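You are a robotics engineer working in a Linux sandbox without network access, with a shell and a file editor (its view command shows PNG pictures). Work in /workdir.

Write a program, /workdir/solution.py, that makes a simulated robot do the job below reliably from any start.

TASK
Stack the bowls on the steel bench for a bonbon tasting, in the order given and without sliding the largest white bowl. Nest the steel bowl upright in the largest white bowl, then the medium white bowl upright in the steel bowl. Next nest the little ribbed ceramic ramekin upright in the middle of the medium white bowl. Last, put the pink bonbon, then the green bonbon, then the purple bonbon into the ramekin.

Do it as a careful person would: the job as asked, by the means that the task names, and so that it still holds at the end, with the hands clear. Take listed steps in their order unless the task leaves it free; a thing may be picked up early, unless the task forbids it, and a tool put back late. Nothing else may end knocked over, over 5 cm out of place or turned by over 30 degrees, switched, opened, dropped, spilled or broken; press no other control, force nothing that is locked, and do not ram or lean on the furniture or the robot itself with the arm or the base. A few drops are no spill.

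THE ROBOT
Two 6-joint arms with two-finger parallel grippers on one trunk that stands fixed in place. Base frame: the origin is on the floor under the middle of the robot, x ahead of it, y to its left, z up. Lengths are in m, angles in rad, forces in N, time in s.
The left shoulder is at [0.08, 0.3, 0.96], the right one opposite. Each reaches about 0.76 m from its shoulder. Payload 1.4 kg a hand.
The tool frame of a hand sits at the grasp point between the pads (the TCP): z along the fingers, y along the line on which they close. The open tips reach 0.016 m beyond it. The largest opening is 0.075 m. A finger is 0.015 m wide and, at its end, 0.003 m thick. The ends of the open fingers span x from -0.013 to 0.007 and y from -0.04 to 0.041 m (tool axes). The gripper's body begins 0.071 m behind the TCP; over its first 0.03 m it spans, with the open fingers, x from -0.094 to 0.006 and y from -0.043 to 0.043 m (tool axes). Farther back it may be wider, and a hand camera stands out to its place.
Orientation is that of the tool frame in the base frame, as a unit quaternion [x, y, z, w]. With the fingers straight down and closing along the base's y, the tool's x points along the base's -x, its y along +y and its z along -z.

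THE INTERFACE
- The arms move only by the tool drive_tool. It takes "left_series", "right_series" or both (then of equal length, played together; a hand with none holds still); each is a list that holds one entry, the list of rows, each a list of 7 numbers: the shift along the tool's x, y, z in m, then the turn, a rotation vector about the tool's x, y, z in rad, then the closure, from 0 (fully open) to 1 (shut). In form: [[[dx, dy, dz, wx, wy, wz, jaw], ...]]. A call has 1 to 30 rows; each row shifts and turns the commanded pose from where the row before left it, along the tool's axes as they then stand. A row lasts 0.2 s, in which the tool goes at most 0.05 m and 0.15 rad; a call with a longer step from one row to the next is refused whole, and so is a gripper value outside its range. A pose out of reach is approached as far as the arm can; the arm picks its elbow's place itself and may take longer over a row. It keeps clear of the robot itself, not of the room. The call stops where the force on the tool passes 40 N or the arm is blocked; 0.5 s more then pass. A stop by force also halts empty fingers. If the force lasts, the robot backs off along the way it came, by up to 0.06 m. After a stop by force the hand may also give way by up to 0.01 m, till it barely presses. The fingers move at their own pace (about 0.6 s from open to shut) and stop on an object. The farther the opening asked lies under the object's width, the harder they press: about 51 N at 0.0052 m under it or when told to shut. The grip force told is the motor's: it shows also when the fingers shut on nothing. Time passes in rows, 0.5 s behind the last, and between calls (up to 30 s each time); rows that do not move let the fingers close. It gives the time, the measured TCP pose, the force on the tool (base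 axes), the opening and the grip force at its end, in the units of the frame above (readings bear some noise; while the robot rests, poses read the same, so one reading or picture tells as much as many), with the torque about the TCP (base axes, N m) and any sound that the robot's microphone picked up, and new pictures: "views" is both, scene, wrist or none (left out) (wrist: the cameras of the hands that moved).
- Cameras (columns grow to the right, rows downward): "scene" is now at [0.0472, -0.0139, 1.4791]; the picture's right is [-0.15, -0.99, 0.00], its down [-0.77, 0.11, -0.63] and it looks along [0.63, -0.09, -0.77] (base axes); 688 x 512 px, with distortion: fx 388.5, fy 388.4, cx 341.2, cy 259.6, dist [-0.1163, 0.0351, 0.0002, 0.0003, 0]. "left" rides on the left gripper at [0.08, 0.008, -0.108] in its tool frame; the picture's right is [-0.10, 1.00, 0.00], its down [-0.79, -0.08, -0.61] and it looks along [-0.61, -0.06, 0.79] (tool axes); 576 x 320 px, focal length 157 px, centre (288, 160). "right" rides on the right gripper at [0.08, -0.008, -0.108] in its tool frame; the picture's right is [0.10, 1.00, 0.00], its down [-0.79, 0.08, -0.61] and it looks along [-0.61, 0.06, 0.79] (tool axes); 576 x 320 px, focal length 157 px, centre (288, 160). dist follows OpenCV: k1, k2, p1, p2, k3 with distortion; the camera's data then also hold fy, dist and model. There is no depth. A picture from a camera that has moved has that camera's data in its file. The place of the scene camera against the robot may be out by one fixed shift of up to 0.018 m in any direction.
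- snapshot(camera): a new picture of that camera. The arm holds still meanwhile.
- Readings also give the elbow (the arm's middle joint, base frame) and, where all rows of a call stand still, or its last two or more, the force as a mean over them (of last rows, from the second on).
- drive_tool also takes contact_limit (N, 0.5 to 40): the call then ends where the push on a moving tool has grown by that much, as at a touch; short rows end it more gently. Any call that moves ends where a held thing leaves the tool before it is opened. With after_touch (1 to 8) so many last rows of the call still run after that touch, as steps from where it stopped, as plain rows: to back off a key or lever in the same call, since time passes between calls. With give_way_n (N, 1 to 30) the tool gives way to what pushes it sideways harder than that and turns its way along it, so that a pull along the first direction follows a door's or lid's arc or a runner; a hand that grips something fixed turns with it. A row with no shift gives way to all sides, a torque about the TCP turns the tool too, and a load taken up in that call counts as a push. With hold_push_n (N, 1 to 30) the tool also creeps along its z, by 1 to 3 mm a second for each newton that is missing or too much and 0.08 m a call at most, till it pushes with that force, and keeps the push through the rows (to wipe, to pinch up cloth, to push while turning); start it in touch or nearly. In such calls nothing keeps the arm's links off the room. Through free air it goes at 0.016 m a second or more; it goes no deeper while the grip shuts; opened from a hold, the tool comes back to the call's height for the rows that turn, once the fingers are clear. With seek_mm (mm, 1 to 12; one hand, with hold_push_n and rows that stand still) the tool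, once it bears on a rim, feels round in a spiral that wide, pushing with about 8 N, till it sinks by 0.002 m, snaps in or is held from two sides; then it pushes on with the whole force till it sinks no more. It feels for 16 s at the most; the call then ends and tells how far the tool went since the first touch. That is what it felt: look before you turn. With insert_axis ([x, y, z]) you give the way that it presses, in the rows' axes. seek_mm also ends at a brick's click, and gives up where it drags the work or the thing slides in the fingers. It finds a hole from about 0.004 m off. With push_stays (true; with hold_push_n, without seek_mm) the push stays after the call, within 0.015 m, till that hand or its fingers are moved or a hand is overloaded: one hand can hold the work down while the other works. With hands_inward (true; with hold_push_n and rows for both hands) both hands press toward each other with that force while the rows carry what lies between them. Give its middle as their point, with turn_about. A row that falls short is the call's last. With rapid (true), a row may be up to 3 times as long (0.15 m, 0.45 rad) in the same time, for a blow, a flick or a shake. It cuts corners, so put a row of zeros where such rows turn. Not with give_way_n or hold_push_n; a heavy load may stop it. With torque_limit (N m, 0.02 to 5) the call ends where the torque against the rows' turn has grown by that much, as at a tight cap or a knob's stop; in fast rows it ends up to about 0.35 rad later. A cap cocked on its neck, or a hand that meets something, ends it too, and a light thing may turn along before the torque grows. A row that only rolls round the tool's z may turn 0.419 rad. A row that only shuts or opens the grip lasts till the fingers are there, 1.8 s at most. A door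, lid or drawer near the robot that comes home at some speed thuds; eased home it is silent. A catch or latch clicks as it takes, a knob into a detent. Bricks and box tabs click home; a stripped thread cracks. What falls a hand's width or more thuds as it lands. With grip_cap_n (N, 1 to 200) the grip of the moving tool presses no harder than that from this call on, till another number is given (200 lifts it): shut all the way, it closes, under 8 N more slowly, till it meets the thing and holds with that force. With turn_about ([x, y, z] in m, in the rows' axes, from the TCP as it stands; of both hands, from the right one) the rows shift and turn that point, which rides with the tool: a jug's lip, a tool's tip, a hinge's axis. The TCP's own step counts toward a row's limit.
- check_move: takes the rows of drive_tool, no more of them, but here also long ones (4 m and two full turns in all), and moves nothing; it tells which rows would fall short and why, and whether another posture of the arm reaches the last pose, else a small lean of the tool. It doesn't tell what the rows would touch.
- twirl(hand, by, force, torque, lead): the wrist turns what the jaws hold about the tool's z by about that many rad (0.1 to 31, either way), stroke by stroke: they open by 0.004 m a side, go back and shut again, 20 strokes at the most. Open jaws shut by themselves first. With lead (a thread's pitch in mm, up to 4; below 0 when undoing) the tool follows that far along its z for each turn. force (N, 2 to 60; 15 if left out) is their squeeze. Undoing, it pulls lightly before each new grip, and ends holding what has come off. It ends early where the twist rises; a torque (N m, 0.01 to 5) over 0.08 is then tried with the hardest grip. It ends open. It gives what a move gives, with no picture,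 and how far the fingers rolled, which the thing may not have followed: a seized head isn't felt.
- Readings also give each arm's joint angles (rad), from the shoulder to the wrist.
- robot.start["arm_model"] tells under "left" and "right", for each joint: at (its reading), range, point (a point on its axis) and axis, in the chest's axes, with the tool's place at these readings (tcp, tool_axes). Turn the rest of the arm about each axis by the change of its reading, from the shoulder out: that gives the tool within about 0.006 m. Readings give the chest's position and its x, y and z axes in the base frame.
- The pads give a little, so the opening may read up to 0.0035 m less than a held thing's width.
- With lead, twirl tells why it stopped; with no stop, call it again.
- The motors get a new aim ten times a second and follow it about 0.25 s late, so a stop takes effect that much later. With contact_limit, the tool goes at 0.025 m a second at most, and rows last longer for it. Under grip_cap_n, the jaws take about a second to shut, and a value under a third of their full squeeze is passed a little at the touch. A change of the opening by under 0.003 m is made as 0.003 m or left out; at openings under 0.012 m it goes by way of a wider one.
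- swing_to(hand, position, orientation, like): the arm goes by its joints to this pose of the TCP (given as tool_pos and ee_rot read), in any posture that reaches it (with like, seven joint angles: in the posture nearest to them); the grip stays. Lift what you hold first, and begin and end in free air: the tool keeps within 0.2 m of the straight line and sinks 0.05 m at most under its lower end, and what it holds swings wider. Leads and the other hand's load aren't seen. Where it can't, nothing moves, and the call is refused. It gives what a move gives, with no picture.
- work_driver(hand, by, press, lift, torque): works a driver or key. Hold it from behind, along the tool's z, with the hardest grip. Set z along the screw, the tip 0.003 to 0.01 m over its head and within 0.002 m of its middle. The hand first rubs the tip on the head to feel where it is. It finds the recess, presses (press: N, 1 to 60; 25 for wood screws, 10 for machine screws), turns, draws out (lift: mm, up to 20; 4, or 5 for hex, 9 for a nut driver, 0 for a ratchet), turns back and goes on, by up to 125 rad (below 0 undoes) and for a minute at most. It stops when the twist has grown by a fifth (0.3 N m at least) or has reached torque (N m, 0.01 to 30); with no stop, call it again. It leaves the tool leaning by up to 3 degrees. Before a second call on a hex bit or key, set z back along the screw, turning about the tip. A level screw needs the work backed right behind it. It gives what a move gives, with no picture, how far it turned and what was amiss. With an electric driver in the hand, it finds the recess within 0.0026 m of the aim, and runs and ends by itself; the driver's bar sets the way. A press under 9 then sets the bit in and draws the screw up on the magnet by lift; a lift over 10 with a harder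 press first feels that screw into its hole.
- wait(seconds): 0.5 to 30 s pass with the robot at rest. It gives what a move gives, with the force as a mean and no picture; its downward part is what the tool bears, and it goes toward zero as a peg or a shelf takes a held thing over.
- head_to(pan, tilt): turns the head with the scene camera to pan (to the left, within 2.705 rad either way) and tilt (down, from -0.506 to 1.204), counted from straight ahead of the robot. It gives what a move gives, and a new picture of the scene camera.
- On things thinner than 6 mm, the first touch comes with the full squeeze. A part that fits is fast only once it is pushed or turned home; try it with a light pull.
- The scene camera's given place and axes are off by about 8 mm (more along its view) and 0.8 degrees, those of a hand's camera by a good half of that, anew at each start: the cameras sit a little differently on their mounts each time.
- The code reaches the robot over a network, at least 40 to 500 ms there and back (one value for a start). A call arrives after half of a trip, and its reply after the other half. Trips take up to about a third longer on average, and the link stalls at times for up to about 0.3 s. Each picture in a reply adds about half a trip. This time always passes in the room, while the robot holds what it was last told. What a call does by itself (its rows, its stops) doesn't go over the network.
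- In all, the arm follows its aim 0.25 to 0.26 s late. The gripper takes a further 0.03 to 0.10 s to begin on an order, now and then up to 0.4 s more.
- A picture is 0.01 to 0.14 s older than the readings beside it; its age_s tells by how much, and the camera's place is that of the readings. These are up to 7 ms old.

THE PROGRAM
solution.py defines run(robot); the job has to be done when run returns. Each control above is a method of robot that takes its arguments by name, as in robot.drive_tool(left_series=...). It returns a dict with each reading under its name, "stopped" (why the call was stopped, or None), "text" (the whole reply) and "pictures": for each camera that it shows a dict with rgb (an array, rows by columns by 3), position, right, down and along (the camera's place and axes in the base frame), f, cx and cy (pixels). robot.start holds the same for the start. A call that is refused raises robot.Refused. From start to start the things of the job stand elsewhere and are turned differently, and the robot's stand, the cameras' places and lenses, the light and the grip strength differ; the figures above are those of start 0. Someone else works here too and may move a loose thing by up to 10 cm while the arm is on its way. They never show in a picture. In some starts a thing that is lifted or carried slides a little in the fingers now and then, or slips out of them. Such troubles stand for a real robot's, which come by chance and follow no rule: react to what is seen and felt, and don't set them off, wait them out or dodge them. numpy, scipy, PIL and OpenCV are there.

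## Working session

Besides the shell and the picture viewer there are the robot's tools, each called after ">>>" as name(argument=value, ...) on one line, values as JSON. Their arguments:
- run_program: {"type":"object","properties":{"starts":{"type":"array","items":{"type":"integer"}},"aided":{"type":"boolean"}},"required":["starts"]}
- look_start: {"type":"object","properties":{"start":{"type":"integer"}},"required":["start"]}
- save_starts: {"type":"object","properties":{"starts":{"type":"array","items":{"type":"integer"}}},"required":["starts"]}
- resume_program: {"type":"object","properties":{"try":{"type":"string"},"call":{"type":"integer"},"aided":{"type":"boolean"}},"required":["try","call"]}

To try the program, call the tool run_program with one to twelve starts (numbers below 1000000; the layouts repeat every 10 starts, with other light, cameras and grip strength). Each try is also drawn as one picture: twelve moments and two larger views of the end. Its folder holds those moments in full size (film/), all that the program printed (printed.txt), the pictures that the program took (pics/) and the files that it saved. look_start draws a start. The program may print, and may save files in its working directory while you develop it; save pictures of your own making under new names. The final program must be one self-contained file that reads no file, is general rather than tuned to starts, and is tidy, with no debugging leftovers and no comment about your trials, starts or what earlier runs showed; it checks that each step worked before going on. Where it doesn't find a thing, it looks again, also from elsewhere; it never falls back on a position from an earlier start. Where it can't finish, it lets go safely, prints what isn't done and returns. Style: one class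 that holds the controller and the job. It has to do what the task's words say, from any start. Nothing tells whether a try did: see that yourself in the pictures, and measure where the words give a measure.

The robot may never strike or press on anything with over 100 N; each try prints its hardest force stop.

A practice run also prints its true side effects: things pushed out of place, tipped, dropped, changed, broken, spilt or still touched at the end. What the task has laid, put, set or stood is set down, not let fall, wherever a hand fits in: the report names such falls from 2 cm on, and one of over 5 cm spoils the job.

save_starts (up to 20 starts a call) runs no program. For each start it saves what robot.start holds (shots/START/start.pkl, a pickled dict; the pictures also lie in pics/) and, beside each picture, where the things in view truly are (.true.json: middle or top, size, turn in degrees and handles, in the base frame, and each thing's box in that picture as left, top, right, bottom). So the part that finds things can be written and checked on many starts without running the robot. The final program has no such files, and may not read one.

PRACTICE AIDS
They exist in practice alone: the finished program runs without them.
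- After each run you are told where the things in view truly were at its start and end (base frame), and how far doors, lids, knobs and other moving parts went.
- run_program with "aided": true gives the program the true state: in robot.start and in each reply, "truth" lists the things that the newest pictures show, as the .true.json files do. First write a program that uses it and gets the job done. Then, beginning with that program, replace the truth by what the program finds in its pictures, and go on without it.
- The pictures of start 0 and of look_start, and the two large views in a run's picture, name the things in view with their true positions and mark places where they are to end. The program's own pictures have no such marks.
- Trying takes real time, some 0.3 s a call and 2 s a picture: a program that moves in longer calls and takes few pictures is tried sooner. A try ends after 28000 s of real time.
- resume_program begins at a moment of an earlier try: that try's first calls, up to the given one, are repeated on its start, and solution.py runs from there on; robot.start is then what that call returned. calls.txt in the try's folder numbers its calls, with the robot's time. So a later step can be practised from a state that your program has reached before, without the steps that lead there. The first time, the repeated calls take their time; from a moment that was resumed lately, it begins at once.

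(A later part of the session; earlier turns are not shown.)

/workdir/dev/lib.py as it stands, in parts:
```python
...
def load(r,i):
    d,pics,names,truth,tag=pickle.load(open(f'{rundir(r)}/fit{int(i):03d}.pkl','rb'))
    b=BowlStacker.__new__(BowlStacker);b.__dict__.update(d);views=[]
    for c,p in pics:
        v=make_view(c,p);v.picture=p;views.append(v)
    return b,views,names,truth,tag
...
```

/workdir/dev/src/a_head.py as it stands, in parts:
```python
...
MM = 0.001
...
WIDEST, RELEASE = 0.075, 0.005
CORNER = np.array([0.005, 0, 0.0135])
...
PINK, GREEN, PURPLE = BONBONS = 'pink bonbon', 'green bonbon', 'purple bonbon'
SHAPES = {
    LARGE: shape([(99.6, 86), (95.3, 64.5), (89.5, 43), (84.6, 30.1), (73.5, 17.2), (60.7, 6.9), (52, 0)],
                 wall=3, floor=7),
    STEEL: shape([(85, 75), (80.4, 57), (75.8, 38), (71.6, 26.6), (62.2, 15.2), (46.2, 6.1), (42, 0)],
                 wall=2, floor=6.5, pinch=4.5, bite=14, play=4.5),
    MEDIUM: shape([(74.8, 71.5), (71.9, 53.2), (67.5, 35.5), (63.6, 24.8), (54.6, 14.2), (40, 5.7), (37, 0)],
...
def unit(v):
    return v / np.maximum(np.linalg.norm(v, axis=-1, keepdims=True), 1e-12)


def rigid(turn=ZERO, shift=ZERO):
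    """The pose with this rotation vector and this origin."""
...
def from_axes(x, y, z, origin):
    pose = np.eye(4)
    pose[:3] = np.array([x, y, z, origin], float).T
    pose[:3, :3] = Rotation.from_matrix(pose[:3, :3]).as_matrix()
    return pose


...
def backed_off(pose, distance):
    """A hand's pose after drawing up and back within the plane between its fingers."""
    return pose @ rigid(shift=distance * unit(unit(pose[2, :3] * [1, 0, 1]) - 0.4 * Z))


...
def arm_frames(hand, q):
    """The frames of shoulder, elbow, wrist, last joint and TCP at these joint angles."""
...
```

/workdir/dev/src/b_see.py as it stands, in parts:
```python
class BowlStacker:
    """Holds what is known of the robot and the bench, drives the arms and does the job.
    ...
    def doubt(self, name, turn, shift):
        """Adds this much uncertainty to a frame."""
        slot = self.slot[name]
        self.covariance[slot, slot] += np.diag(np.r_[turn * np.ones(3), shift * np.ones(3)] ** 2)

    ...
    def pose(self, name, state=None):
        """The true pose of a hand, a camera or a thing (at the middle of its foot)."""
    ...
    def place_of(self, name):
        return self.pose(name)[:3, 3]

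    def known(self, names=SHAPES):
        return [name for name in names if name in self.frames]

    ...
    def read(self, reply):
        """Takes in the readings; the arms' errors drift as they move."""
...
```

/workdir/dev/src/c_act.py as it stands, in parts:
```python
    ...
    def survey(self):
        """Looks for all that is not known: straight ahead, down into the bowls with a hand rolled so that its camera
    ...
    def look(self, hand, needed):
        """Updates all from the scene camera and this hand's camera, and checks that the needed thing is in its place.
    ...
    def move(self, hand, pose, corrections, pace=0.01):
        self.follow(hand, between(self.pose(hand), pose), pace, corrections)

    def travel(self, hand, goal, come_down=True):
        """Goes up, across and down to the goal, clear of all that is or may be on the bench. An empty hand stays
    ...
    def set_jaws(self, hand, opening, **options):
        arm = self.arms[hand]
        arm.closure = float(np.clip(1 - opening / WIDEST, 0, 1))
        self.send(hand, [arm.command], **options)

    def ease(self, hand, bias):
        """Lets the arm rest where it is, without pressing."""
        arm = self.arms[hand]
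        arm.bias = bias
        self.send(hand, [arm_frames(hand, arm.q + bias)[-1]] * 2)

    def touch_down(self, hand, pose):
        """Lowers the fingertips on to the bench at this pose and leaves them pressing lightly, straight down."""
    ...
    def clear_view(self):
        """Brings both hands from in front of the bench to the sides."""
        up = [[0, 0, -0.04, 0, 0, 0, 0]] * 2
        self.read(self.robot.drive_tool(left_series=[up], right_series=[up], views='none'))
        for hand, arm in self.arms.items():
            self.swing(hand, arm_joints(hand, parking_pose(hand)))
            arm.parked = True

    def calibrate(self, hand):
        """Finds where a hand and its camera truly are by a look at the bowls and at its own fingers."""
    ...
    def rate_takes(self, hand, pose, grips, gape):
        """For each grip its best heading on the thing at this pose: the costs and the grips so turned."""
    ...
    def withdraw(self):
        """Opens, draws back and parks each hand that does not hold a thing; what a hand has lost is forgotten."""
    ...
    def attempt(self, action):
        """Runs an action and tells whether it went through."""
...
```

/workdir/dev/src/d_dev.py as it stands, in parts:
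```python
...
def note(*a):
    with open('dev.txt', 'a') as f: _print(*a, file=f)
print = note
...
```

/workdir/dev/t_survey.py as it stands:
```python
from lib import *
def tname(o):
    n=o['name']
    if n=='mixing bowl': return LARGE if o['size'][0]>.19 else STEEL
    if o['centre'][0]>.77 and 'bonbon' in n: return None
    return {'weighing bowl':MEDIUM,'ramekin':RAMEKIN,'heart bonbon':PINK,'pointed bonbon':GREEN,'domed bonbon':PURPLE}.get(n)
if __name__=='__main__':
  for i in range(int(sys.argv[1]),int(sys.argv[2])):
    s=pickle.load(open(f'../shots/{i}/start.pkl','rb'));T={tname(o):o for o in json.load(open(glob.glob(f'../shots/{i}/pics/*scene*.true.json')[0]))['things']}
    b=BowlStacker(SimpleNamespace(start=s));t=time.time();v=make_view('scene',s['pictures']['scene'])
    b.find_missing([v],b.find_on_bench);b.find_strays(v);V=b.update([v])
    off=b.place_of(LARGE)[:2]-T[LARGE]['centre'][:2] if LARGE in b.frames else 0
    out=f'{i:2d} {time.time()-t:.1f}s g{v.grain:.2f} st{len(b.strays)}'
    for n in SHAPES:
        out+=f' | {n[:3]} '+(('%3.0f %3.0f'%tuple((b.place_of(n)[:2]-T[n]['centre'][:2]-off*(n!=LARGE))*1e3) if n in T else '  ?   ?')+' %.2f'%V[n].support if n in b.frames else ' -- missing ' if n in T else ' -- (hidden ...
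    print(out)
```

```bash
cd /workdir/dev; cat gf.py; grep -n -B8 -A4 "27.3 F 11.3" /workdir/runs/023_start3/dev.txt | cut -c1-200; cat /workdir/runs/025_start2*/dev.txt | grep SER | cut -c1-330 | head -40
```

```text
from t_survey import *
import re
# gf.py RUN START from to hand
d=f'/workdir/runs/{int(sys.argv[1]):03d}_start{sys.argv[2]}';L=pickle.load(open(d+'/log.pkl','rb'));h=sys.argv[5]
for i in range(int(sys.argv[3]),int(sys.argv[4])):
    n,kw,r=L[i]
    if n=='snapshot':
        if kw['camera']!='scene': print('     ',i+1,[(tname(o)[:3],(np.array(o['centre'])*1e3).round().astype(int).tolist(),o['tilt'],{k:v for k,v in o.items() if k not in('name','centre','size','yaw','tilt','box','bbox')}) for o in r.get('truth',[]) if tname(o) in BONBONS])
        continue
    if h+'_opening' in r and h+'_series' in kw: print(i+1,n[:5],len(kw[h+'_series'][0]),'t',r['time'],'cl %.1f'%((1-kw[h+'_series'][0][-1][6])*75),kw.get('grip_cap_n',''),'o',r[h+'_opening'],'F',r[h+'_gripper_force'],r[h+'_tool_pos'],r[h+'_ft_force'],r['stopped'] or '')
110-[149   198s]     move r to [ 593.2 -274.0  921.5] miss [ 0.1 -1.0  0.8] 0.4deg lean 0 calls 1 bias [ 3 -2  5 -4  5  2]
111-[150   200s]     move r to [ 593.2 -274.0  910.5] miss [1.1 0.1 3.0] 0.6deg lean 0 calls 1 bias [ 3  0  6 -3  7  3]
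112-[151   201s]     ease, moved [-0.1 -0.4  0.3] bias [ 3.2  6.2 10.8  6.8 10.8  1.6]
113-[153   201s]   fit31 lar 93/65 ste 87/- med 86/- ram 84/- pin -/100 gre 100/- pur 100/0x | pin err [-1.3 -4.4 -0.4] tilt 0/0 rel [  18.0 -199.0  -36.0] lar [583.0 -63.0]
114-[153   201s]     CLOSED IN along 1.1 side -0.4 up -0.4
115-[158   207s]     jaws r 29.0 -> 29.1 F 1.4 moved [0.0 0.1 0.1]
116-[160   210s]     jaws r 28.0 -> 28.5 F 2.0 moved [-0.5  0.6 -0.2]
117-[162   211s]     jaws r 27.0 -> 28.8 F 1.1 moved [-0.3  0.0 -0.1]
118:[164   213s]     jaws r 26.0 -> 27.3 F 11.3 moved [-0.1 -0.1 -0.3]
119:[164   213s]     PINCHED True 27.3 F 11.3
120-   !! 165 drive_tool stopped in row 3 (right hand): the held thing left the tool; the commanded pose is now the measured one {}
121-The right arm stopped: stopped in row 3 (right hand): the held thing left the tool; the commanded pose is now the measured one
122-[166   216s] GO ON
123-[167   217s]     ease, moved [-0.0 -0.4 -0.1] bias [ 1.6 -1.4  2.2 -2.4  2.5  0.8]
SER pin 38 2.0 1.4 [ 28.4:28.1/0.8! 27.2:26.7/0.1 26.0:25.8/0.0 24.8:24.6/0.0 23.6:23.8/0.6 mv 1 0
SER pin 44 0.4 0.5 [ 28.4:29.0/0.9 27.2:27.0/0.0 26.1:26.1/0.1 24.9:24.9/0.0 23.7:24.1/0.5 mv 0 0
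SER pin 38 0.9 2.7 [ 28.4:28.1/0.1 27.2:27.3/1.0 26.1:26.4/0.7 24.9:25.5/1.1 23.9:23.8/1.9 mv -1 0
SER gre 38 -0.2 -0.9 [ 28.4:28.1/0.8! 27.2:27.0/0.1 26.0:25.8/0.0 24.8:24.9/0.1 23.6:22.6/6.9* | 28.4:28.7/0.0 27.2:27.8/0.0 26.0:25.8/0.1 24.8:24.6/0.0 23.6:23.8/1.5 mv 0 0
SER gre 44 0.2 -1.4 [ 28.4:29.0/0.0 27.2:27.0/0.1 26.0:26.1/0.4 24.8:23.5/4.5* | 28.4:28.7/0.1 27.2:27.5/0.1 26.0:25.5/0.0 24.8:24.9/1.2! 23.8:22.9/6.9* | 28.4:28.1/0.1 27.2:27.0/0.0 26.0:26.1/0.1 24.8:24.9/0.3 23.6:22.9/6.9 | 28.4:28.7/0.1 27.2:26.7/0.1 26.0:25.8/0.1 24.8:24.9/0.1 23.6:22.6/7.9* | 28.4:28.7/0.2 27.2:27.8/0.0 26
SER gre 38 -1.2 -1.2 [ 28.4:28.7/0.0 27.2:26.7/0.0 26.0:25.8/0.0 24.8:24.6/0.6! 23.6:22.9/8.6 | 28.4:28.7/0.0 27.2:26.7/0.1 26.0:25.8/0.0 24.8:24.9/0.0 23.6:23.5/0.1 mv 1 0
SER gre 44 -0.0 -1.8 [ 28.4:28.4/0.1 27.2:27.5/0.6 26.0:26.4/0.0 24.8:24.4/0.1 23.6:23.5/0.0 mv 0 0
SER pur 35 -0.4 -1.2 [ 28.4:28.4/0.1 27.2:27.5/0.0 26.0:23.8/1.7* 25.2:24.9/0.0 24.1:24.1/1.0 mv 4 0
SER pur 35 1.7 -1.3 [ 28.4:28.4/1.0 27.3:27.5/0.2 26.1:26.4/0.0 24.9:24.6/0.5 23.7:23.8/0.8 mv 8 0
SER pur 35 -2.5 -0.9 [ 28.4:28.7/0.0 27.2:26.7/0.0 26.0:25.8/0.1 24.8:24.6/0.1 23.6:23.8/0.0 mv 13 0
SER pur 35 -0.2 -0.9 [ 28.4:28.1/0.0 27.2:27.0/0.2 26.0:26.1/0.1 24.8:24.9/0.1 23.6:24.1/0.1 mv 9 0
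SER pin 38 -0.0 2.9 [ 28.4:28.4/1.6! 27.6:27.7/3.1 | 28.4:28.7/0.8 27.2:27.4/4.1 | 28.4:28.7/0.6! 27.2:27.1/0.1 26.0:26.1/0.2 24.8:25.1/0.2 23.6:22.4/6.5* | 28.4:28.4/0.0 27.2:27.4/0.0 26.0:26.4/0.1 24.8:25.4/0.1! 23.6:23.8/1.7 mv 2 1
SER pin 44 0.9 2.0 [ 28.4:28.7/0.2 27.2:27.7/0.2 26.0:25.7/0.6 24.8:24.4/0.0 23.6:23.4/0.1 mv 1 0
SER pin 38 0.8 1.2 [ 28.4:28.1/0.2 27.2:27.1/0.0 26.0:25.7/0.0 24.8:24.8/0.9 23.7:24.1/2.5 | 28.4:28.7/0.0 27.2:26.7/0.1 26.0:25.7/0.0 24.8:24.8/0.9! 23.7:22.8/6.0* | 28.4:28.7/0.1 27.2:26.7/0.1 26.0:25.7/0.1 24.8:24.8/0.0 23.6:22.4/6.0* | 28.4:28.7/0.1 27.2:27.7/0.0 26.0:25.7/0.1 24.8:24.8/0.3! 23.6:22.4/6.3* | 28.4:28.7/0.0 27
SER gre 38 0.0 0.9 [ 28.4:28.1/1.4 27.5:27.4/2.0! 26.9:27.1/1.5! 26.1:25.4/7.6 | 28.4:28.4/0.1 27.2:27.4/0.2 26.0:26.4/0.3 24.8:24.1/6.4 | 28.4:28.1/0.1 27.2:27.1/0.1 26.0:26.1/0.4 24.8:24.1/7.6 | 28.4:28.1/0.0 27.2:27.1/0.1 26.0:26.1/0.6 24.8:23.8/6.7* | 28.4:28.1/0.1 27.2:27.1/0.1 26.0:26.1/0.3 24.8:23.8/7.1* ] 23.8/7.2 mv 4 1
SER gre 44 0.4 -0.2 [ 28.4:27.1/5.5* | 28.4:28.4/1.5 27.6:28.1/3.3 | 28.4:28.4/1.5 27.6:28.1/3.5 | 28.4:27.1/5.1* | 28.4:28.4/1.2! 27.4:26.7/6.5 ] 26.7/5.9 mv 0 16
SER gre 38 -0.1 -0.7 [ 28.4:28.7/0.2 27.2:26.4/5.2* | 28.4:28.1/0.7 27.2:27.4/1.9 26.6:27.1/2.7 | 28.4:28.7/0.0 27.2:26.4/5.5* | 28.4:28.1/0.1 27.2:27.4/1.9 26.6:27.1/3.4 | 28.4:28.7/0.0 27.2:27.1/2.3 ] 27.1/2.9 mv 2 15
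SER gre 44 -1.0 -0.4 [ 28.4:28.7/2.3 |! 28.4:27.4/5.6* | 28.4:28.7/2.0 27.8:28.4/2.6 | 28.4:28.7/1.9 27.8:28.1/3.0 | 28.4:28.7/2.3 ] 28.7/1.6 mv 2 14
SER pur 26 1.3 0.3 [! 28.4:26.7/0.7* 27.2:27.1/0.0 26.0:26.1/1.4 25.1:25.7/1.7 24.4:23.8/1.3 mv 6 0
SER pur 32 0.4 0.3 [ 28.4:28.7/0.1 27.2:26.1/5.9* | 28.4:28.4/0.2 27.2:27.1/0.1 26.0:25.7/0.1 24.8:24.8/1.2! 23.8:23.1/8.2 | 28.4:28.1/0.0 27.2:27.1/0.0 26.0:26.1/0.1 24.8:25.1/0.0 23.6:23.8/2.5 | 28.4:28.7/0.1 27.2:26.7/0.0 26.0:25.7/0.1 24.8:24.8/0.1 23.6:22.8/6.3* | 28.4:28.7/0.0 27.2:26.7/0.1 26.0:25.7/0.1 24.8:24.8/0.4 23.6
SER pur 26 1.1 1.8 [ 28.4:28.7/0.0 27.2:26.7/0.0 26.0:25.7/1.4 25.1:25.4/2.1 24.6:24.8/2.5 | 28.4:28.7/0.0 27.2:26.7/0.1 26.0:26.1/1.1! 25.0:23.8/5.8* | 28.4:28.1/0.1 27.2:27.1/0.0 26.0:25.7/0.1 24.8:24.8/0.1 23.6:22.4/6.3* | 28.4:28.4/0.1 27.2:27.4/0.0 26.0:26.4/0.2 24.8:24.4/0.0 23.6:23.8/1.2 mv 1 0
SER pur 32 -0.9 0.0 [ 28.4:28.7/0.0 27.2:27.7/0.1 26.0:25.7/0.4 24.8:25.1/2.3 | 28.4:28.7/0.1 27.2:27.7/0.0 26.0:26.4/0.1 24.8:24.8/2.1 24.3:24.8/3.7 | 28.4:28.4/0.1 27.2:27.4/0.0 26.0:26.1/0.1 24.8:24.8/0.2 23.6:22.1/3.9* | 28.4:28.4/0.1 27.2:27.4/0.0 26.0:26.1/0.0 24.8:25.1/0.1 23.6:23.8/0.0 mv 2 0
SER pin 38 -0.2 -0.0 [ 28.4:28.4/1.2 27.4:28.0/3.0 | 28.4:28.8/0.2! 27.2:26.8/7.2 | 28.4:28.8/0.2 27.2:27.2/3.2 | 28.4:28.4/0.4! 27.2:26.4/7.4* | 28.4:28.8/0.0! 27.2:26.8/6.1 ] 26.8/6.7 mv -0 12
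SER pin 44 -1.1 0.2 [ 28.4:28.8/0.5! 27.2:27.2/3.9 | 28.4:28.4/1.1 27.4:27.6/1.7! 26.6:25.6/12.0* | 28.4:28.4/0.0 27.2:26.0/7.2* | 28.4:28.0/0.2 27.2:27.6/1.7 26.5:27.2/2.5 | 28.4:28.0/0.6 27.2:27.2/1.2! 26.2:25.6/7.6 ] 25.6/8.7 mv -1 10
SER pin 38 1.3 0.0 [ 28.4:28.8/1.1 27.4:27.2/1.3 26.4:26.8/2.9 | 28.4:28.8/0.0 27.2:26.0/6.2* | 28.4:28.8/0.0 27.2:27.2/2.2 26.7:25.6/7.1* | 28.4:28.8/0.2 27.2:27.6/0.1 26.0:26.4/3.3 | 28.4:28.4/0.0 27.2:27.6/0.3! 26.0:25.6/7.5 ] 25.6/7.5 mv 2 12
SER gre 38 0.2 -0.7 [ 28.4:28.8/4.0 | 28.4:27.2/6.2* | 28.4:28.8/1.7 27.7:28.4/3.5 | 28.4:28.8/2.1 27.9:28.0/3.6 | 28.4:28.8/2.4 ] 28.8/2.5 mv -0 14
SER gre 44 -1.4 -0.3 [! 28.4:27.6/5.6* |! 28.4:27.6/7.5* |! 28.4:27.2/6.5* | 28.4:28.8/1.8 27.7:28.4/3.2 | 28.4:28.8/2.3 ] 28.8/2.5 mv -0 18
SER gre 38 0.4 -1.3 [ 28.4:28.8/0.7! 27.2:27.2/3.0 | 28.4:28.0/0.2 27.2:27.6/1.6! 26.4:26.0/7.3 | 28.4:28.0/1.3 27.5:27.2/2.0! 26.9:27.2/3.3 | 28.4:28.8/0.1 27.2:27.2/1.4 26.3:26.8/3.8 | 28.4:28.8/0.1 27.2:27.2/2.5 ] 27.2/2.5 mv 4 17
SER gre 44 -1.5 -1.6 [ 28.4:28.4/0.6! 27.2:26.4/6.5* | 28.4:28.4/0.0 27.2:27.2/0.0 26.0:24.4/2.2* 25.5:25.6/0.1 24.3:24.8/0.8 mv 6 0
SER pur 26 -0.7 2.0 [ 28.4:29.2/0.1 27.2:27.2/0.0 26.0:26.0/0.0 24.8:24.8/0.1 23.6:23.6/0.0 mv -7 0
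SER pur 32 -1.7 0.8 [ 28.4:28.8/0.7 27.2:27.6/4.1 | 28.4:28.8/1.0! 27.3:26.8/6.6 | 28.4:28.4/0.0 27.2:27.6/0.1 26.0:26.4/0.0! 24.8:24.8/2.5 | 28.4:28.0/0.1 27.2:27.2/0.0 26.0:26.0/0.0 24.8:24.8/0.1 23.6:23.6/0.0 mv 0 0
SER pin 47 1.1 2.5 [ 28.4:28.1/0.1 27.2:27.0/0.4 26.0:26.0/0.2 24.8:25.2/0.1 23.6:24.2/0.1 mv 2 0
SER pin 47 0.3 3.3 [ 28.4:28.1/0.0 27.2:27.0/0.1 26.0:26.0/0.1 24.8:25.0/0.0 23.6:23.9/0.0 mv 1 0
SER gre 38 -0.5 -2.1 [ 28.4:27.8/0.0 27.2:26.8/0.0 26.0:26.3/1.8 25.3:25.5/2.7 | 28.4:28.6/0.1 27.2:27.3/0.1 26.0:26.3/0.3 24.8:23.1/2.1* 24.3:24.2/0.9 mv 9 0
SER gre 44 -0.9 -1.3 [ 28.4:28.1/0.2 27.2:27.6/1.6 26.4:26.8/0.0 25.2:25.5/0.0 24.0:23.7/0.1 mv 16 0
SER gre 38 -1.5 -2.9 [ 28.4:28.6/0.0 27.2:25.2/2.4* | 28.4:28.1/0.1 27.2:27.0/0.1 26.0:26.0/0.0 24.8:26.0/0.1 23.6:23.9/0.5 mv 8 0
SER gre 44 -0.5 -2.6 [ 28.4:29.4/0.0 27.2:27.3/0.0 26.0:26.3/0.0 24.8:25.2/0.6 23.6:21.8/1.5* mv 9 0
SER pur 26 1.3 0.0 [ 28.4:28.9/0.1! 27.2:27.3/2.5 | 28.4:28.3/0.0 27.2:26.0/6.6* | 28.4:28.1/0.7 27.2:27.3/1.6 26.4:26.8/3.3 | 28.4:28.9/0.1! 27.2:27.3/2.1 26.7:26.8/3.5 | 28.4:28.9/0.0! 27.2:27.3/3.0 ] 27.3/2.5 mv 2 15
SER pur 32 0.2 -1.2 [ 28.4:28.6/2.7 | 28.4:26.5/2.3* | 28.4:28.6/0.0 27.2:27.6/0.4! 26.0:26.0/2.0 25.4:26.5/0.1 24.2:24.4/0.0 mv 6 0
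SER pur 26 1.0 -0.3 [ 28.4:28.9/1.5 27.6:26.8/5.2 | 28.4:28.9/0.6 27.2:27.6/4.3 | 28.4:28.6/0.6! 27.2:26.8/7.7 | 28.4:28.6/0.0! 27.2:26.5/6.9 | 28.4:28.6/0.1 27.2:27.6/0.1 26.0:26.5/0.1 24.8:24.7/1.9! 24.2:24.2/3.1 ] 24.2/3.5 mv -3 14
```

```bash
cd /workdir/dev; cat > src/x_exp4.py <<'E'

class Exp(Dev):
    out = ''
    def update(s, views, hands=()): return BowlStacker.update(s, views, hands)
    def fit(s, views, names):
        r = super().fit(views, [n for n in names if n not in BOWLS[1:] or not s.only])
        for n in s.known(names): r.setdefault(n, SimpleNamespace(cameras=set(), missed=False, gone=False, support=0, weight=0))
        return r
    only = False
    def jaws(s, hand, opening, rows=1, **o):
        arm = s.arms[hand]; arm.closure = float(1 - opening / WIDEST)
        r = s.robot.drive_tool(views='none', **{hand + '_series': [[[0, 0, 0, 0, 0, 0, arm.closure]] * rows]}, **o); s.read(r)
        if r['stopped']: arm.command = arm_frames(hand, arm.q)[-1]
        return f'{arm.opening * 1e3:.1f}/{arm.squeeze:.1f}' + '!' * bool(r['stopped'])
    def series(s, hand, name, count, pitch):
        arm = s.arms[hand]; s.tag = name
        for p in np.radians(np.arange(pitch, 66, 3)):
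            cos, sin = np.cos(p), np.sin(p); x, z = -sin * Z - cos * Y, -cos * Z + sin * Y
            g = from_axes(x, np.cross(z, x), z, 3 * MM * Z - SHAPES[name].aim * Y) @ rigid(shift=-CORNER)
            c, g = s.rate_takes(hand, s.pose(name), g[None], 0.046); g = g[0]
            if c[0] < 1.9 or np.isfinite(c[0]) and p > 0.8: break
        s.set_jaws(hand, 0.046, grip_cap_n=200)
        s.travel(hand, backed_off(s.pose(name) @ g, 0.05)); s.look(hand, name)
        s.move(hand, backed_off(s.pose(name) @ g, 0.03), 1, 0.015); s.look(hand, name)
        s.touch_down(hand, s.pose(name) @ g); s.look(hand, None)
        a = unit(g[:3, 2] * [1, 1, 0]); m = (s.place_of(hand) - (s.pose(name) @ g)[:3, 3]) * 1e3
        note('SER', name[:3], f'{np.degrees(p):.0f} {m @ a:.1f} {m[2]:.1f}'); idle = 0
        for k in range(count):
            T = s.rng.uniform(0.0263, 0.0283); kind = 'ABC'[s.rng.integers(3)]
            pre = s.jaws(hand, T + 0.006, grip_cap_n=200)
            if kind == 'B': pre += ' ' + s.jaws(hand, T + 0.003, grip_cap_n=1)
            r1 = s.jaws(hand, T, grip_cap_n=2 if kind == 'C' else 1); f = arm.squeeze
            r2 = s.jaws(hand, T, 2)
            note('CL', name[:3], k, kind, f'{T * 1e3:.1f}', r1, r2, '|', pre)
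            if f < 0.6 and T < 0.0273: idle += 1
            elif f > 1: idle = 0
            if idle >= 3: break
        s.set_jaws(hand, 0.044, grip_cap_n=200); s.move(hand, backed_off(s.pose(hand), 0.05), 0, 0.02); s.doubt(name, 0, np.array([0.006, 0.006, 0]))
    def work(s):
        s.rng = np.random.default_rng(int(s.robot.start['pictures']['scene']['rgb'].sum()))
        s.clear_view(); s.survey()
        for hand, name, n in ('right', PINK, 2), ('left', GREEN, 2), ('left', PURPLE, 2):
            for i in range(n):
                try:
                    if not s.arms[hand].calibrated: s.calibrate(hand)
                    s.only = True
                    if name not in s.frames: s.withdraw(); s.survey()
                    if name not in s.frames or s.place_of(name)[0] < 0.505: continue
                    s.series(hand, name, 18, (26, 32)[i % 2] if name == PURPLE else (38, 44)[i % 2])
                except (RuntimeError, s.robot.Refused) as e:
                    note('ERR', e); s.attempt(lambda: s.set_jaws(hand, 0.044)); s.attempt(s.withdraw)
        s.withdraw()
Dev = Exp
E
cat src/a_head.py src/b_see.py src/c_act.py src/d_dev.py src/x_exp4.py > ../solution.py; python -m py_compile ../solution.py
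```

```text
(no output)
```

>>> run_program(starts=[21,22,23,29], aided=true)

```text
start 21: the program ran to its end; ended at 423 s after 408 calls; force stops 0; side effects: bonbon pistachio broken; picture: runs/026_start21/film.png
truly, at the start (base frame, m): mixing bowl middle [0.711, -0.399, 0.938], turned -163.0 degrees; mixing bowl middle [0.69, -0.06, 0.943], turned 0.0 degrees; weighing bowl middle [0.746, 0.182, 0.935], turned 87.0 degrees; ramekin middle [0.657, 0.369, 0.923], turned -126.0 degrees; heart bonbon middle [0.59, -0.182, 0.907], turned 0.0 degrees; pointed bonbon middle [0.566, 0.141, 0.912], turned -48.0 degrees; domed bonbon middle [0.627, 0.132, 0.909], turned 29.0 degrees; round bonbon middle [0.65, 0.48, 0.91], turned 0.0 degrees
truly, at the end (base frame, m): mixing bowl middle [0.711, -0.399, 0.938], turned -163.0 degrees; mixing bowl middle [0.69, -0.06, 0.943], turned 0.0 degrees; weighing bowl middle [0.746, 0.182, 0.935], turned 87.0 degrees; ramekin middle [0.657, 0.369, 0.923], turned -126.0 degrees; heart bonbon middle [0.589, -0.182, 0.907], turned 5.0 degrees; pointed bonbon middle [0.563, 0.139, 0.912], turned -50.0 degrees; domed bonbon middle [0.637, 0.126, 0.909], turned 25.0 degrees; round bonbon middle [0.65, 0.48, 0.91], turned 0.0 degrees

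start 22: the program ran to its end; ended at 397 s after 302 calls; force stops 1, the hardest at 46 N; side effects: bonbon pistachio broken; picture: runs/026_start22/film.png
truly, at the start (base frame, m): mixing bowl middle [0.687, -0.357, 0.938], turned 92.0 degrees; mixing bowl middle [0.64, -0.06, 0.943], turned 0.0 degrees; weighing bowl middle [0.685, 0.137, 0.935], turned -83.0 degrees; ramekin middle [0.565, 0.283, 0.923], turned 87.0 degrees; heart bonbon middle [0.515, -0.287, 0.907], turned -93.0 degrees; pointed bonbon middle [0.516, 0.179, 0.912], turned 179.0 degrees; domed bonbon middle [0.527, 0.072, 0.909], turned 162.0 degrees; round bonbon middle [0.6, 0.48, 0.91], turned 0.0 degrees; domed bonbon middle [0.829, 0.385, 0.913], turned -100.0 degrees; open gift box middle [0.84, 0.23, 0.916], turned -90.0 degrees
truly, at the end (base frame, m): mixing bowl middle [0.687, -0.357, 0.938], turned 92.0 degrees; mixing bowl middle [0.64, -0.06, 0.943], turned 0.0 degrees; weighing bowl middle [0.685, 0.137, 0.935], turned -83.0 degrees; ramekin middle [0.565, 0.283, 0.923], turned 87.0 degrees; heart bonbon middle [0.513, -0.283, 0.907], turned -95.0 degrees; pointed bonbon middle [0.513, 0.178, 0.912], turned -177.0 degrees; domed bonbon middle [0.557, -0.002, 0.909], turned 163.0 degrees; round bonbon middle [0.6, 0.48, 0.91], turned 0.0 degrees

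start 23: the program ran to its end; ended at 396 s after 358 calls; force stops 0; side effects: bonbon rose broken; picture: runs/026_start23/film.png
truly, at the start (base frame, m): mixing bowl middle [0.675, -0.392, 0.938], turned 83.0 degrees; mixing bowl middle [0.584, -0.062, 0.943], turned 102.0 degrees; weighing bowl middle [0.64, 0.16, 0.935], turned 0.0 degrees; ramekin middle [0.587, 0.397, 0.923], turned -20.0 degrees; heart bonbon middle [0.601, -0.262, 0.907], turned 163.0 degrees; pointed bonbon middle [0.599, 0.286, 0.912], turned 10.0 degrees; domed bonbon middle [0.518, 0.139, 0.909], turned 81.0 degrees; round bonbon middle [0.6, 0.48, 0.91], turned 0.0 degrees; domed bonbon middle [0.829, 0.385, 0.913], turned -100.0 degrees; open gift box middle [0.84, 0.23, 0.916], turned -90.0 degrees
truly, at the end (base frame, m): mixing bowl middle [0.675, -0.392, 0.938], turned 83.0 degrees; mixing bowl middle [0.584, -0.062, 0.943], turned 102.0 degrees; weighing bowl middle [0.64, 0.16, 0.935], turned 0.0 degrees; ramekin middle [0.587, 0.397, 0.923], turned -20.0 degrees; heart bonbon middle [0.679, -0.245, 0.908], turned 162.0 degrees; pointed bonbon middle [0.607, 0.282, 0.912], turned 8.0 degrees; domed bonbon middle [0.511, 0.134, 0.909], turned 79.0 degrees; round bonbon middle [0.6, 0.48, 0.91], turned 0.0 degrees

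start 29: the program ran to its end; ended at 425 s after 352 calls; force stops 0; side effects: bonbon pistachio broken; bonbon blackcurrant broken; bonbon rose broken; picture: runs/026_start29/film.png
truly, at the start (base frame, m): mixing bowl middle [0.648, -0.429, 0.938], turned -72.0 degrees; mixing bowl middle [0.64, -0.11, 0.943], turned 0.0 degrees; weighing bowl middle [0.64, 0.11, 0.935], turned 0.0 degrees; ramekin middle [0.567, 0.324, 0.923], turned 75.0 degrees; heart bonbon middle [0.524, -0.238, 0.907], turned 177.0 degrees; pointed bonbon middle [0.634, 0.218, 0.912], turned -79.0 degrees; domed bonbon middle [0.517, 0.081, 0.909], turned -146.0 degrees; round bonbon middle [0.6, 0.43, 0.91], turned 0.0 degrees; domed bonbon middle [0.829, 0.335, 0.913], turned -100.0 degrees; domed bonbon middle [0.828, 0.397, 0.913], turned -105.0 degrees
truly, at the end (base frame, m): mixing bowl middle [0.648, -0.429, 0.938], turned -72.0 degrees; mixing bowl middle [0.64, -0.11, 0.943], turned 0.0 degrees; weighing bowl middle [0.64, 0.11, 0.935], turned 0.0 degrees; ramekin middle [0.567, 0.324, 0.923], turned 75.0 degrees; heart bonbon middle [0.519, -0.234, 0.908], turned -180.0 degrees; pointed bonbon middle [0.636, 0.22, 0.912], turned -82.0 degrees; domed bonbon middle [0.517, 0.08, 0.909], turned -142.0 degrees; round bonbon middle [0.6, 0.43, 0.91], turned 0.0 degrees
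```

```bash
cd /workdir/dev; cat > cl.py <<'E'
import sys,glob
for d in sorted(glob.glob(f'/workdir/runs/{int(sys.argv[1]):03d}_start*')):
    print(d[-7:],end='')
    for l in open(d+'/dev.txt'):
        w=l.split()
        if l.startswith('SER'): print('\n'+' '.join(w[1:]),end=': ')
        elif l.startswith('CL'):
            pre=w[8:]; f=lambda x: float(x.split('/')[1].strip('!'))
            print(w[3]+w[4]+('('+pre[-1]+')' if f(pre[-1])>.5 else '')+'>'+w[5]+('>'+w[6] if abs(f(w[5])-f(w[6]))>.8 or '!' in w[6] else ''),end=' ')
        elif l.startswith('ERR'): print(l[:80].strip(),end=' ')
    print()
E
python cl.py 26
```

```text
start21
pin 38 0.7 1.9: B27.4>27.3/2.3! C28.1>27.8/1.6 B26.9>26.7/5.3! A27.5>27.3/2.9 C27.4>27.0/4.4 A26.8>26.7/4.4! A28.1>27.3/3.3 A27.8>27.5/2.2 B28.1>26.7/5.5 A26.9>26.7/5.7 A27.4>27.8/1.2 B27.6>27.3/2.5 A28.1>28.4/0.8 C26.4>26.4/6.6! C26.4>27.0/3.3 C27.4>27.5/2.3>27.5/1.9! B28.3>27.0/3.1 B27.1>26.1/6.5 
pin 44 1.6 1.0: A28.0>27.5/1.1 A28.3>28.7/0.4 B26.8>27.0/2.7 B26.5>26.7/4.1 A26.9>27.3/2.4 B28.2>28.1/1.0 B27.1(30.2/0.7)>26.7/3.3 A26.6>27.3/2.3 C27.6>27.5/0.9 A27.0>27.8/0.7 B27.3>27.8/0.3 B26.5(29.9/0.6)>26.4/3.5! A28.2>27.5/0.9 A27.4>27.0/2.1 B27.5>26.7/3.3 B26.5>26.4/4.5! C28.1>27.5/0.6 B27.0>25.8/7.3 
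gre 38 0.4 -0.7: B26.8>29.3/0.7 C28.1>28.4/0.8 A26.3>27.0/4.9 C26.8>27.3/3.0 A27.6>27.0/3.3 A27.5>27.3/2.2 B27.5>26.4/5.7 B26.6(28.4/0.9)>21.2/24.5!>26.7/0.0 A28.0>26.7/0.2 B27.6>28.7/0.1 B27.3>25.2/0.1 B26.8>25.2/0.1 B27.1>25.2/0.1 A27.2>27.0/0.1 
gre 44 0.0 -1.9: A27.1(33.1/0.9)>30.7/3.2 B28.0>27.3/4.8>27.0/3.9 B27.8>28.1/0.2 B27.2>27.0/0.8 C26.6>26.1/0.6 A27.6>28.1/0.1 A27.0>27.0/0.1 B28.2>29.0/0.1>27.0/2.8 B26.7>26.1/0.1 A26.5>27.0/0.0 
pur 32 -1.0 -0.7: A26.5>30.2/1.2 B27.6>25.5/0.2 A26.8>25.5/0.0 C27.6>26.4/0.1 A27.6>26.4/0.0 B26.3>24.4/0.9 B27.9>26.4/0.0 C27.0>26.4/0.0 C26.8>25.5/0.1 
pur 35 0.0 -1.2: A28.3>28.4/0.7 B27.8>26.7/1.5 A26.6>25.5/0.2 B26.7>24.9/1.4 A27.3>26.1/0.0 A27.6>27.0/0.1 A28.1>28.1/0.1 B27.7>26.1/0.1 A27.4>26.1/0.1 B26.8>26.1/0.1 A26.5>25.2/1.2 A26.9>26.1/0.0 B26.8>26.1/0.0 A27.5>26.1/0.1 A27.1>26.1/0.0 
start22
pin 38 -0.5 3.0: B26.5>26.1/10.2! C28.1>27.7/3.0 A27.0>27.7/4.1 B26.3(28.7/0.6)>28.7/0.3 C27.1>27.1/5.9! A26.8>27.7/3.6 A27.3>27.4/4.2>27.4/3.4 C27.6>27.4/4.2 B27.5>28.1/2.4 C26.7>27.1/5.0 A27.2>27.1/5.6>27.1/5.0! C26.7>27.7/3.0 A27.0>27.7/9.2>26.4/8.8! C28.0>28.1/2.4 A27.3>27.1/5.4! B26.8>27.7/3.0 C28.1>27.4/3.8 A26.7>28.7/0.9 
pin 44 -1.7 2.5: C27.8>27.4/3.6>27.4/2.8 A27.8>27.7/2.6 C27.3>28.1/1.7 A27.8>27.4/2.6 B27.9>26.7/5.2 A28.0>28.1/1.1 C26.7>27.4/2.6 A27.5>28.1/1.7 B27.3>26.7/4.6>26.7/5.5 B26.4>27.4/2.9 A28.0>28.4/0.2 A27.2>27.7/2.3 A26.6>27.4/2.9 C27.8>27.1/4.1 C28.0>28.1/0.7 A27.9>28.4/0.6 B28.0>27.7/2.3 C27.0>27.4/3.6 
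gre 38 -1.0 1.2: A27.0>26.7/3.5 A26.5>27.1/2.6 A28.3>28.1/0.3 C26.6>27.4/2.5>27.4/1.0 A27.0>27.4/1.3 C26.8>27.1/3.4>27.1/3.1! A26.3>26.4/4.1 C26.6>26.4/4.7 B27.3>27.1/0.0 C27.0>25.7/0.0 A26.9>25.7/0.1 
gre 44 0.3 0.3: A28.2>27.1/0.0 A27.7>27.7/0.0 A27.6>27.7/0.1 A27.5>27.4/0.0 A28.1>28.1/0.1 B28.1>28.1/0.0 C27.9>27.7/0.1 B27.6>27.4/0.1 B27.3>27.4/0.0 B27.8>27.1/0.0 B27.7>28.1/0.0 C26.9>26.7/0.0 B27.2>25.7/0.1 C27.9>27.4/0.0 B27.4>27.1/0.0 C26.8>27.1/0.1 ERR The purple bonbon is not seen where it was expected. ERR The left arm stopped: stopped in row 20 (left hand): the force on the tool p 
start23ERR The pink bonbon is not seen where it was expected. 
pin 44 2.5 1.3: A26.3>29.2/1.2 B26.8>27.2/4.1!>27.2/5.1 B26.6>26.8/0.1! B28.2>27.6/0.0 C27.6>27.6/0.0 B27.7>26.8/0.0 A27.0>25.6/0.0 A26.7>26.8/0.0 
gre 38 -0.4 -0.9: A28.1>28.8/2.9 A26.5>28.8/2.7>28.8/1.9 B27.8>28.8/3.4 C27.6>27.6/4.6 C27.6>28.0/3.1 A28.3>28.4/1.8 C26.5>27.2/5.5 A28.0>28.8/0.9 B26.5(28.8/0.9)>28.8/0.5 B26.5>27.2/4.7 C27.4>28.0/2.0 C26.4>26.4/3.5>26.4/3.5! B27.0>26.4/4.0 B28.0>27.6/0.4 A27.4>26.8/2.0 A26.9>26.4/3.5 C27.1>27.2/2.6 C26.9>26.4/3.7 
gre 44 0.2 -0.5: C27.9>30.0/1.5 C27.7>28.0/2.1 B27.7(30.4/0.6)>26.4/1.8 C28.2>28.4/0.1 B28.1>27.6/0.1 A27.6>27.6/0.9 B27.8>27.6/0.2 A27.2>27.6/0.1 C26.3>26.8/0.5 C28.3>28.8/0.1 C28.1>27.6/0.1 A28.3>28.4/0.0 A26.7>26.4/0.4 
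pur 26 -0.9 3.5: C26.4(32.8/1.1)>26.4/4.7>26.4/5.3! B26.4>25.2/3.2 A27.7>28.0/0.1 C26.6>25.6/3.0 C27.8>26.8/0.4 B27.7>26.8/0.5 A27.8>28.0/0.2 B27.6>26.4/1.8 C28.0>28.0/0.1 C26.6>25.6/3.1 A27.4>26.8/0.6 B26.8>25.6/4.2 A27.0>26.8/1.5>26.8/0.1 C27.0>27.2/0.6 B28.2>27.2/0.3 C26.3>25.6/4.0 B27.6>26.4/3.4 A26.8>26.0/4.1 
pur 32 -1.7 1.4: A26.6>28.0/3.4 C28.1>28.4/2.7 C28.1>28.8/2.5>28.8/1.6 A27.2>28.0/3.0 C27.4>28.0/4.3 A27.0>27.6/3.1 B28.0>27.2/4.4 A26.9>28.0/2.5 A27.3>27.6/3.5 A27.7>28.0/2.1 A27.2>27.2/5.3! A26.7>27.6/3.4 C26.3>27.6/4.4 C27.9>27.2/4.3 A28.0>28.0/3.1 A27.2>27.2/5.6>27.2/5.8! B28.2>27.6/3.5 C26.5>26.8/5.2 
start29
pin 38 1.4 3.2: B27.7(34.0/1.4)>27.8/3.4>27.8/3.0! A28.1>28.3/2.0! C27.6>27.8/3.4 B26.8(29.0/0.7)>27.5/3.9 A28.1>28.0/2.2 B27.1>27.8/2.8 B27.8>27.8/0.1 C27.4>26.7/0.2 C28.2>26.7/0.1 B27.3>25.7/0.1 B27.8>27.8/0.1 C26.5>26.7/0.2 A26.6>25.7/0.1 
pin 44 -0.0 1.4: B26.3>25.7/0.8 B27.6>27.8/0.1 A27.3>27.5/0.1 A27.7>27.5/0.1 A26.6>26.5/0.3 B26.4>26.0/0.0 A27.0>26.2/0.0 
gre 47 0.6 -0.4: A26.5>29.3/0.9 B27.8>27.5/0.1 A28.0>28.5/0.0 B27.0>27.2/0.0 C26.9>27.2/0.2 C27.6>27.2/0.4 A26.3>26.2/0.1 
gre 47 -0.5 -0.3: C27.3>27.2/0.0 C27.3>27.2/0.1 A26.5>26.2/0.2 B27.6>26.2/0.5 B27.4>27.2/0.1 C26.5>26.2/0.7 A26.7>27.2/0.2 
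pur 26 1.4 0.8: C26.4>27.0/3.2 B27.6>27.2/1.6 C27.9>28.3/0.0 A26.9>26.7/2.9 B26.6>26.0/5.0 C26.5>27.2/1.7 B27.4>26.0/5.2 C28.2>28.0/0.0 C26.9>27.2/1.2 B27.9>26.7/2.1 C27.9>27.2/1.8 A26.8>27.5/1.6 B26.7>26.2/4.6 A27.3>26.7/2.5 C27.3>27.2/1.7 B26.4>26.5/2.1 B27.7>26.2/3.8 A27.1>26.7/1.5>26.7/2.9 
pur 32 0.7 -0.4: A26.5>27.2/2.9 B26.6(28.3/0.6)>28.3/0.6 B26.9>27.5/1.4 C27.9>27.2/2.9 A26.8>26.7/3.8>26.7/3.5! A26.6>27.2/1.9 C27.9>28.3/0.0 C27.9>27.2/0.1 A27.2>26.2/0.1 A27.9>27.2/0.0 B27.1>26.2/0.0 C28.2>27.2/0.1 A28.0>27.2/0.1 B27.9>26.2/0.1 C28.1>27.2/0.0 A26.4>25.5/1.0 A27.8>26.5/0.2 A26.7>25.5/1.2 
```

```bash
cd /workdir/runs; grep -E "CL gre (6|7|8) " 026_start21/dev.txt | head -3; echo; grep -E "CL gre (7|8|9) " 026_start22/dev.txt | head -3; echo;  grep -E "CL pin (0|1|2|3) " 026_start23/dev.txt | head -4; echo; grep -E "CL pin (5|6|7) " 026_start29/dev.txt | head -3;  echo; grep -E "CL gre (0|1|2) " 026_start29/dev.txt | head -3; echo; grep -E "CL pur (4|5|6|7|8) " 026_start29/dev.txt | tail -5; python - <<'E'
import glob,numpy as np
R={}
for d in glob.glob('/workdir/runs/026_start*'):
    for l in open(d+'/dev.txt'):
        w=l.split()
        if l.startswith('CL'):
            o,f=map(float,w[5].strip('!').split('/'));T=float(w[4])
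            R.setdefault((w[3],f>1.2),[]).append((o-T,f))
            po=float(w[8].split('/')[0]);R.setdefault(('pre',0),[]).append((po-T-6,0))
            if w[3]=='B': R.setdefault(('preB',0),[]).append((float(w[9].split('/')[0])-T-3,0))
for k,v in sorted(R.items()):
    v=np.array(v);print(k,len(v),np.percentile(v[:,0],[2,10,25,50,75,90,98]).round(1))
E
sed -n 1,12p 026_start29/calls.txt | cut -c1-200
```

```text
CL gre 6 B 27.5 26.4/5.7 26.4/6.1 | 33.3/0.0 29.3/0.1
CL gre 7 B 26.6 21.2/24.5! 26.7/0.0 | 32.5/0.1 28.4/0.9
CL gre 8 A 28.0 26.7/0.2 26.7/0.1 | 33.6/0.0

CL gre 7 C 26.6 26.4/4.7 26.4/4.2 | 32.3/0.0
CL gre 8 B 27.3 27.1/0.0 27.1/0.2 | 33.3/0.1 29.4/0.2
CL gre 9 C 27.0 25.7/0.0 25.7/0.1 | 33.0/0.1

CL pin 0 A 26.3 29.2/1.2 29.2/0.7 | 32.0/0.2
CL pin 1 B 26.8 27.2/4.1! 27.2/5.1 | 33.2/0.8 30.4/0.3
CL pin 2 B 26.6 26.8/0.1! 26.8/0.1 | 32.0/0.0 29.2/0.1
CL pin 3 B 28.2 27.6/0.0 27.6/0.0 | 34.8/0.1 31.6/0.1

CL pin 5 B 27.1 27.8/2.8 27.8/2.7 | 33.0/0.2 29.0/0.0
CL pin 6 B 27.8 27.8/0.1 27.8/0.1 | 33.8/0.1 29.7/0.1
CL pin 7 C 27.4 26.7/0.2 26.7/0.0 | 33.8/0.1

CL gre 0 A 26.5 29.3/0.9 29.3/0.6 | 33.0/0.1
CL gre 1 B 27.8 27.5/0.1 27.5/0.0 | 34.3/0.0 30.2/0.3
CL gre 2 A 28.0 28.5/0.0 28.5/0.1 | 34.3/0.1

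CL pur 4 A 26.8 26.7/3.8 26.7/3.5! | 33.0/0.0
CL pur 5 A 26.6 27.2/1.9 27.2/2.4 | 32.8/0.2
CL pur 6 C 27.9 28.3/0.0 28.3/0.3 | 34.3/0.0
CL pur 7 C 27.9 27.2/0.1 27.2/0.1 | 34.3/0.0
CL pur 8 A 27.2 26.2/0.1 26.2/0.1 | 33.3/0.0
('A', False) 62 [-1.4 -1.3 -0.9 -0.1  0.3  0.5  2.9]
('A', True) 53 [-0.8 -0.5 -0.2  0.1  0.7  0.9  2.3]
('B', False) 48 [-2.1 -1.6 -0.9 -0.3  0.1  0.9  2.4]
('B', True) 47 [-2.1 -1.3 -1.2 -0.6  0.1  0.7  1. ]
('C', False) 36 [-1.4 -1.1 -0.6 -0.2  0.2  0.4  0.5]
('C', True) 46 [-1.  -0.7 -0.4  0.1  0.6  0.7  1.4]
('pre', 0) 292 [-0.6 -0.4 -0.2  0.   0.3  0.4  0.6]
('preB', 0) 95 [-1.5 -1.2 -1.  -0.5  0.   0.4  0.9]
1 1.1 s drive_tool
2 2.6 s swing_to
3 3.9 s swing_to
4 5.2 s head_to
5 6.5 s wait
6 6.8 s snapshot
7 9.1 s drive_tool
8 15.0 s drive_tool
9 15.3 s snapshot
10 15.8 s snapshot
11 17.9 s drive_tool
12 22.3 s drive_tool
```

```bash
cd /workdir/dev; python - <<'E'
import glob,pickle,numpy as np
R={}
for d in glob.glob('/workdir/runs/026_start*'):
    L=pickle.load(open(d+'/log.pkl','rb'))
    for (n0,k0,r0),(n,k,r) in zip(L,L[1:]):
        if n=='drive_tool'==n0 and 'grip_cap_n' in k:
            h='left' if 'left_series' in k else 'right'
            if h+'_series' not in k0: continue
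            step=round((k[h+'_series'][0][-1][6]-k0[h+'_series'][0][-1][6])*75)
            if step in(3,6) or k['grip_cap_n']==200 and -8<step<-4: R.setdefault((d[-2:],k['grip_cap_n'],max(step,-1)),[]).append(r['time']-r0['time'])
for k,v in sorted(R.items()): print(k,len(v),np.percentile(v,[5,25,50,75,95]).round(2))
E
```

```text
('21', 1, 3) 70 [0.8  0.8  1.2  1.27 1.3 ]
('21', 1, 6) 36 [0.8  0.9  1.   1.   1.02]
('21', 2, 6) 13 [0.8  0.8  0.9  1.   1.16]
('21', 200, -1) 71 [0.8 0.9 0.9 1.  1.3]
('22', 1, 3) 32 [1.   1.   1.45 1.5  1.5 ]
('22', 1, 6) 26 [1.   1.   1.1  1.2  1.38]
('22', 2, 6) 21 [1.  1.  1.1 1.2 1.3]
('22', 200, -1) 55 [1.  1.  1.1 1.2 1.2]
('23', 1, 3) 40 [0.8 0.8 1.3 1.3 1.4]
('23', 1, 6) 28 [0.8 1.  1.  1.  1.2]
('23', 2, 6) 27 [0.8 1.  1.  1.  1.1]
('23', 200, -1) 61 [0.8 1.  1.  1.  1.3]
('29', 1, 3) 48 [0.9 1.  1.4 1.5 1.5]
('29', 1, 6) 25 [0.9 1.1 1.1 1.1 1.2]
('29', 2, 6) 21 [0.9 0.9 1.  1.2 1.2]
('29', 200, -1) 63 [0.9  1.05 1.1  1.2  1.2 ]
```

```bash
cd /workdir/dev; python - <<'E'
s=open('src/x_exp4.py').read()
i=s.index("        s.touch_down(hand, s.pose(name) @ g); s.look(hand, None)");j=s.index("        s.set_jaws(hand, 0.044, grip_cap_n=200); s.move")
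s=s[:i]+'''        a = unit(g[:3, 2] * [1, 1, 0]); out = ''; fails = 0
        for k in range(count):
            if k % 2 == 0:
                if k: s.jaws(hand, 0.046); s.move(hand, backed_off(s.pose(name) @ g, 0.02), 0, 0.02); s.doubt(name, 0, np.array([0.002, 0.002, 0])); s.look(hand, None)
                if s.place_of(name)[0] < 0.505: break
                s.touch_down(hand, s.pose(name) @ g @ rigid(shift=Y * s.rng.uniform(-.002, .002)))
                m = (s.place_of(hand) - (s.pose(name) @ g)[:3, 3]) * 1e3; out += f' [{m @ a:.0f},{m[2]:.0f}]'
            T = 0.0285 + s.rng.uniform(-.0003, .0003); up = (0.006, 0.009)[s.rng.integers(2)]; out += ' |' + 'ab'[up > .007]; stalls = 0; ok = False
            while T > 0.0245:
                s.jaws(hand, T + up, grip_cap_n=2)
                out += f' {T * 1e3:.1f}>' + s.jaws(hand, T)
                short = arm.opening > T + 0.0013
                if short and stalls < 2: stalls += 1; s.ease(hand, arm.bias); continue
                if arm.squeeze > 2.2: ok = True; break
                T -= np.clip((3.3 - arm.squeeze) / 2200, 0.0005, 0.0013)
            if not ok: break
        note('SER', name[:3], f'{np.degrees(p):.0f}', out, '' if ok else 'FAIL')
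'''+s[j:].replace("s.set_jaws(hand, 0.044, grip_cap_n=200)","s.jaws(hand, 0.044)").replace("name, 18,","name, 10,")
s=s.replace("s.set_jaws(hand, 0.046, grip_cap_n=200)","s.set_jaws(hand, 0.046, grip_cap_n=2)")
open('src/x_exp5.py','w').write(s)
E
cat src/a_head.py src/b_see.py src/c_act.py src/d_dev.py src/x_exp5.py > ../solution.py; python -m py_compile ../solution.py
```

```text
(no output)
```

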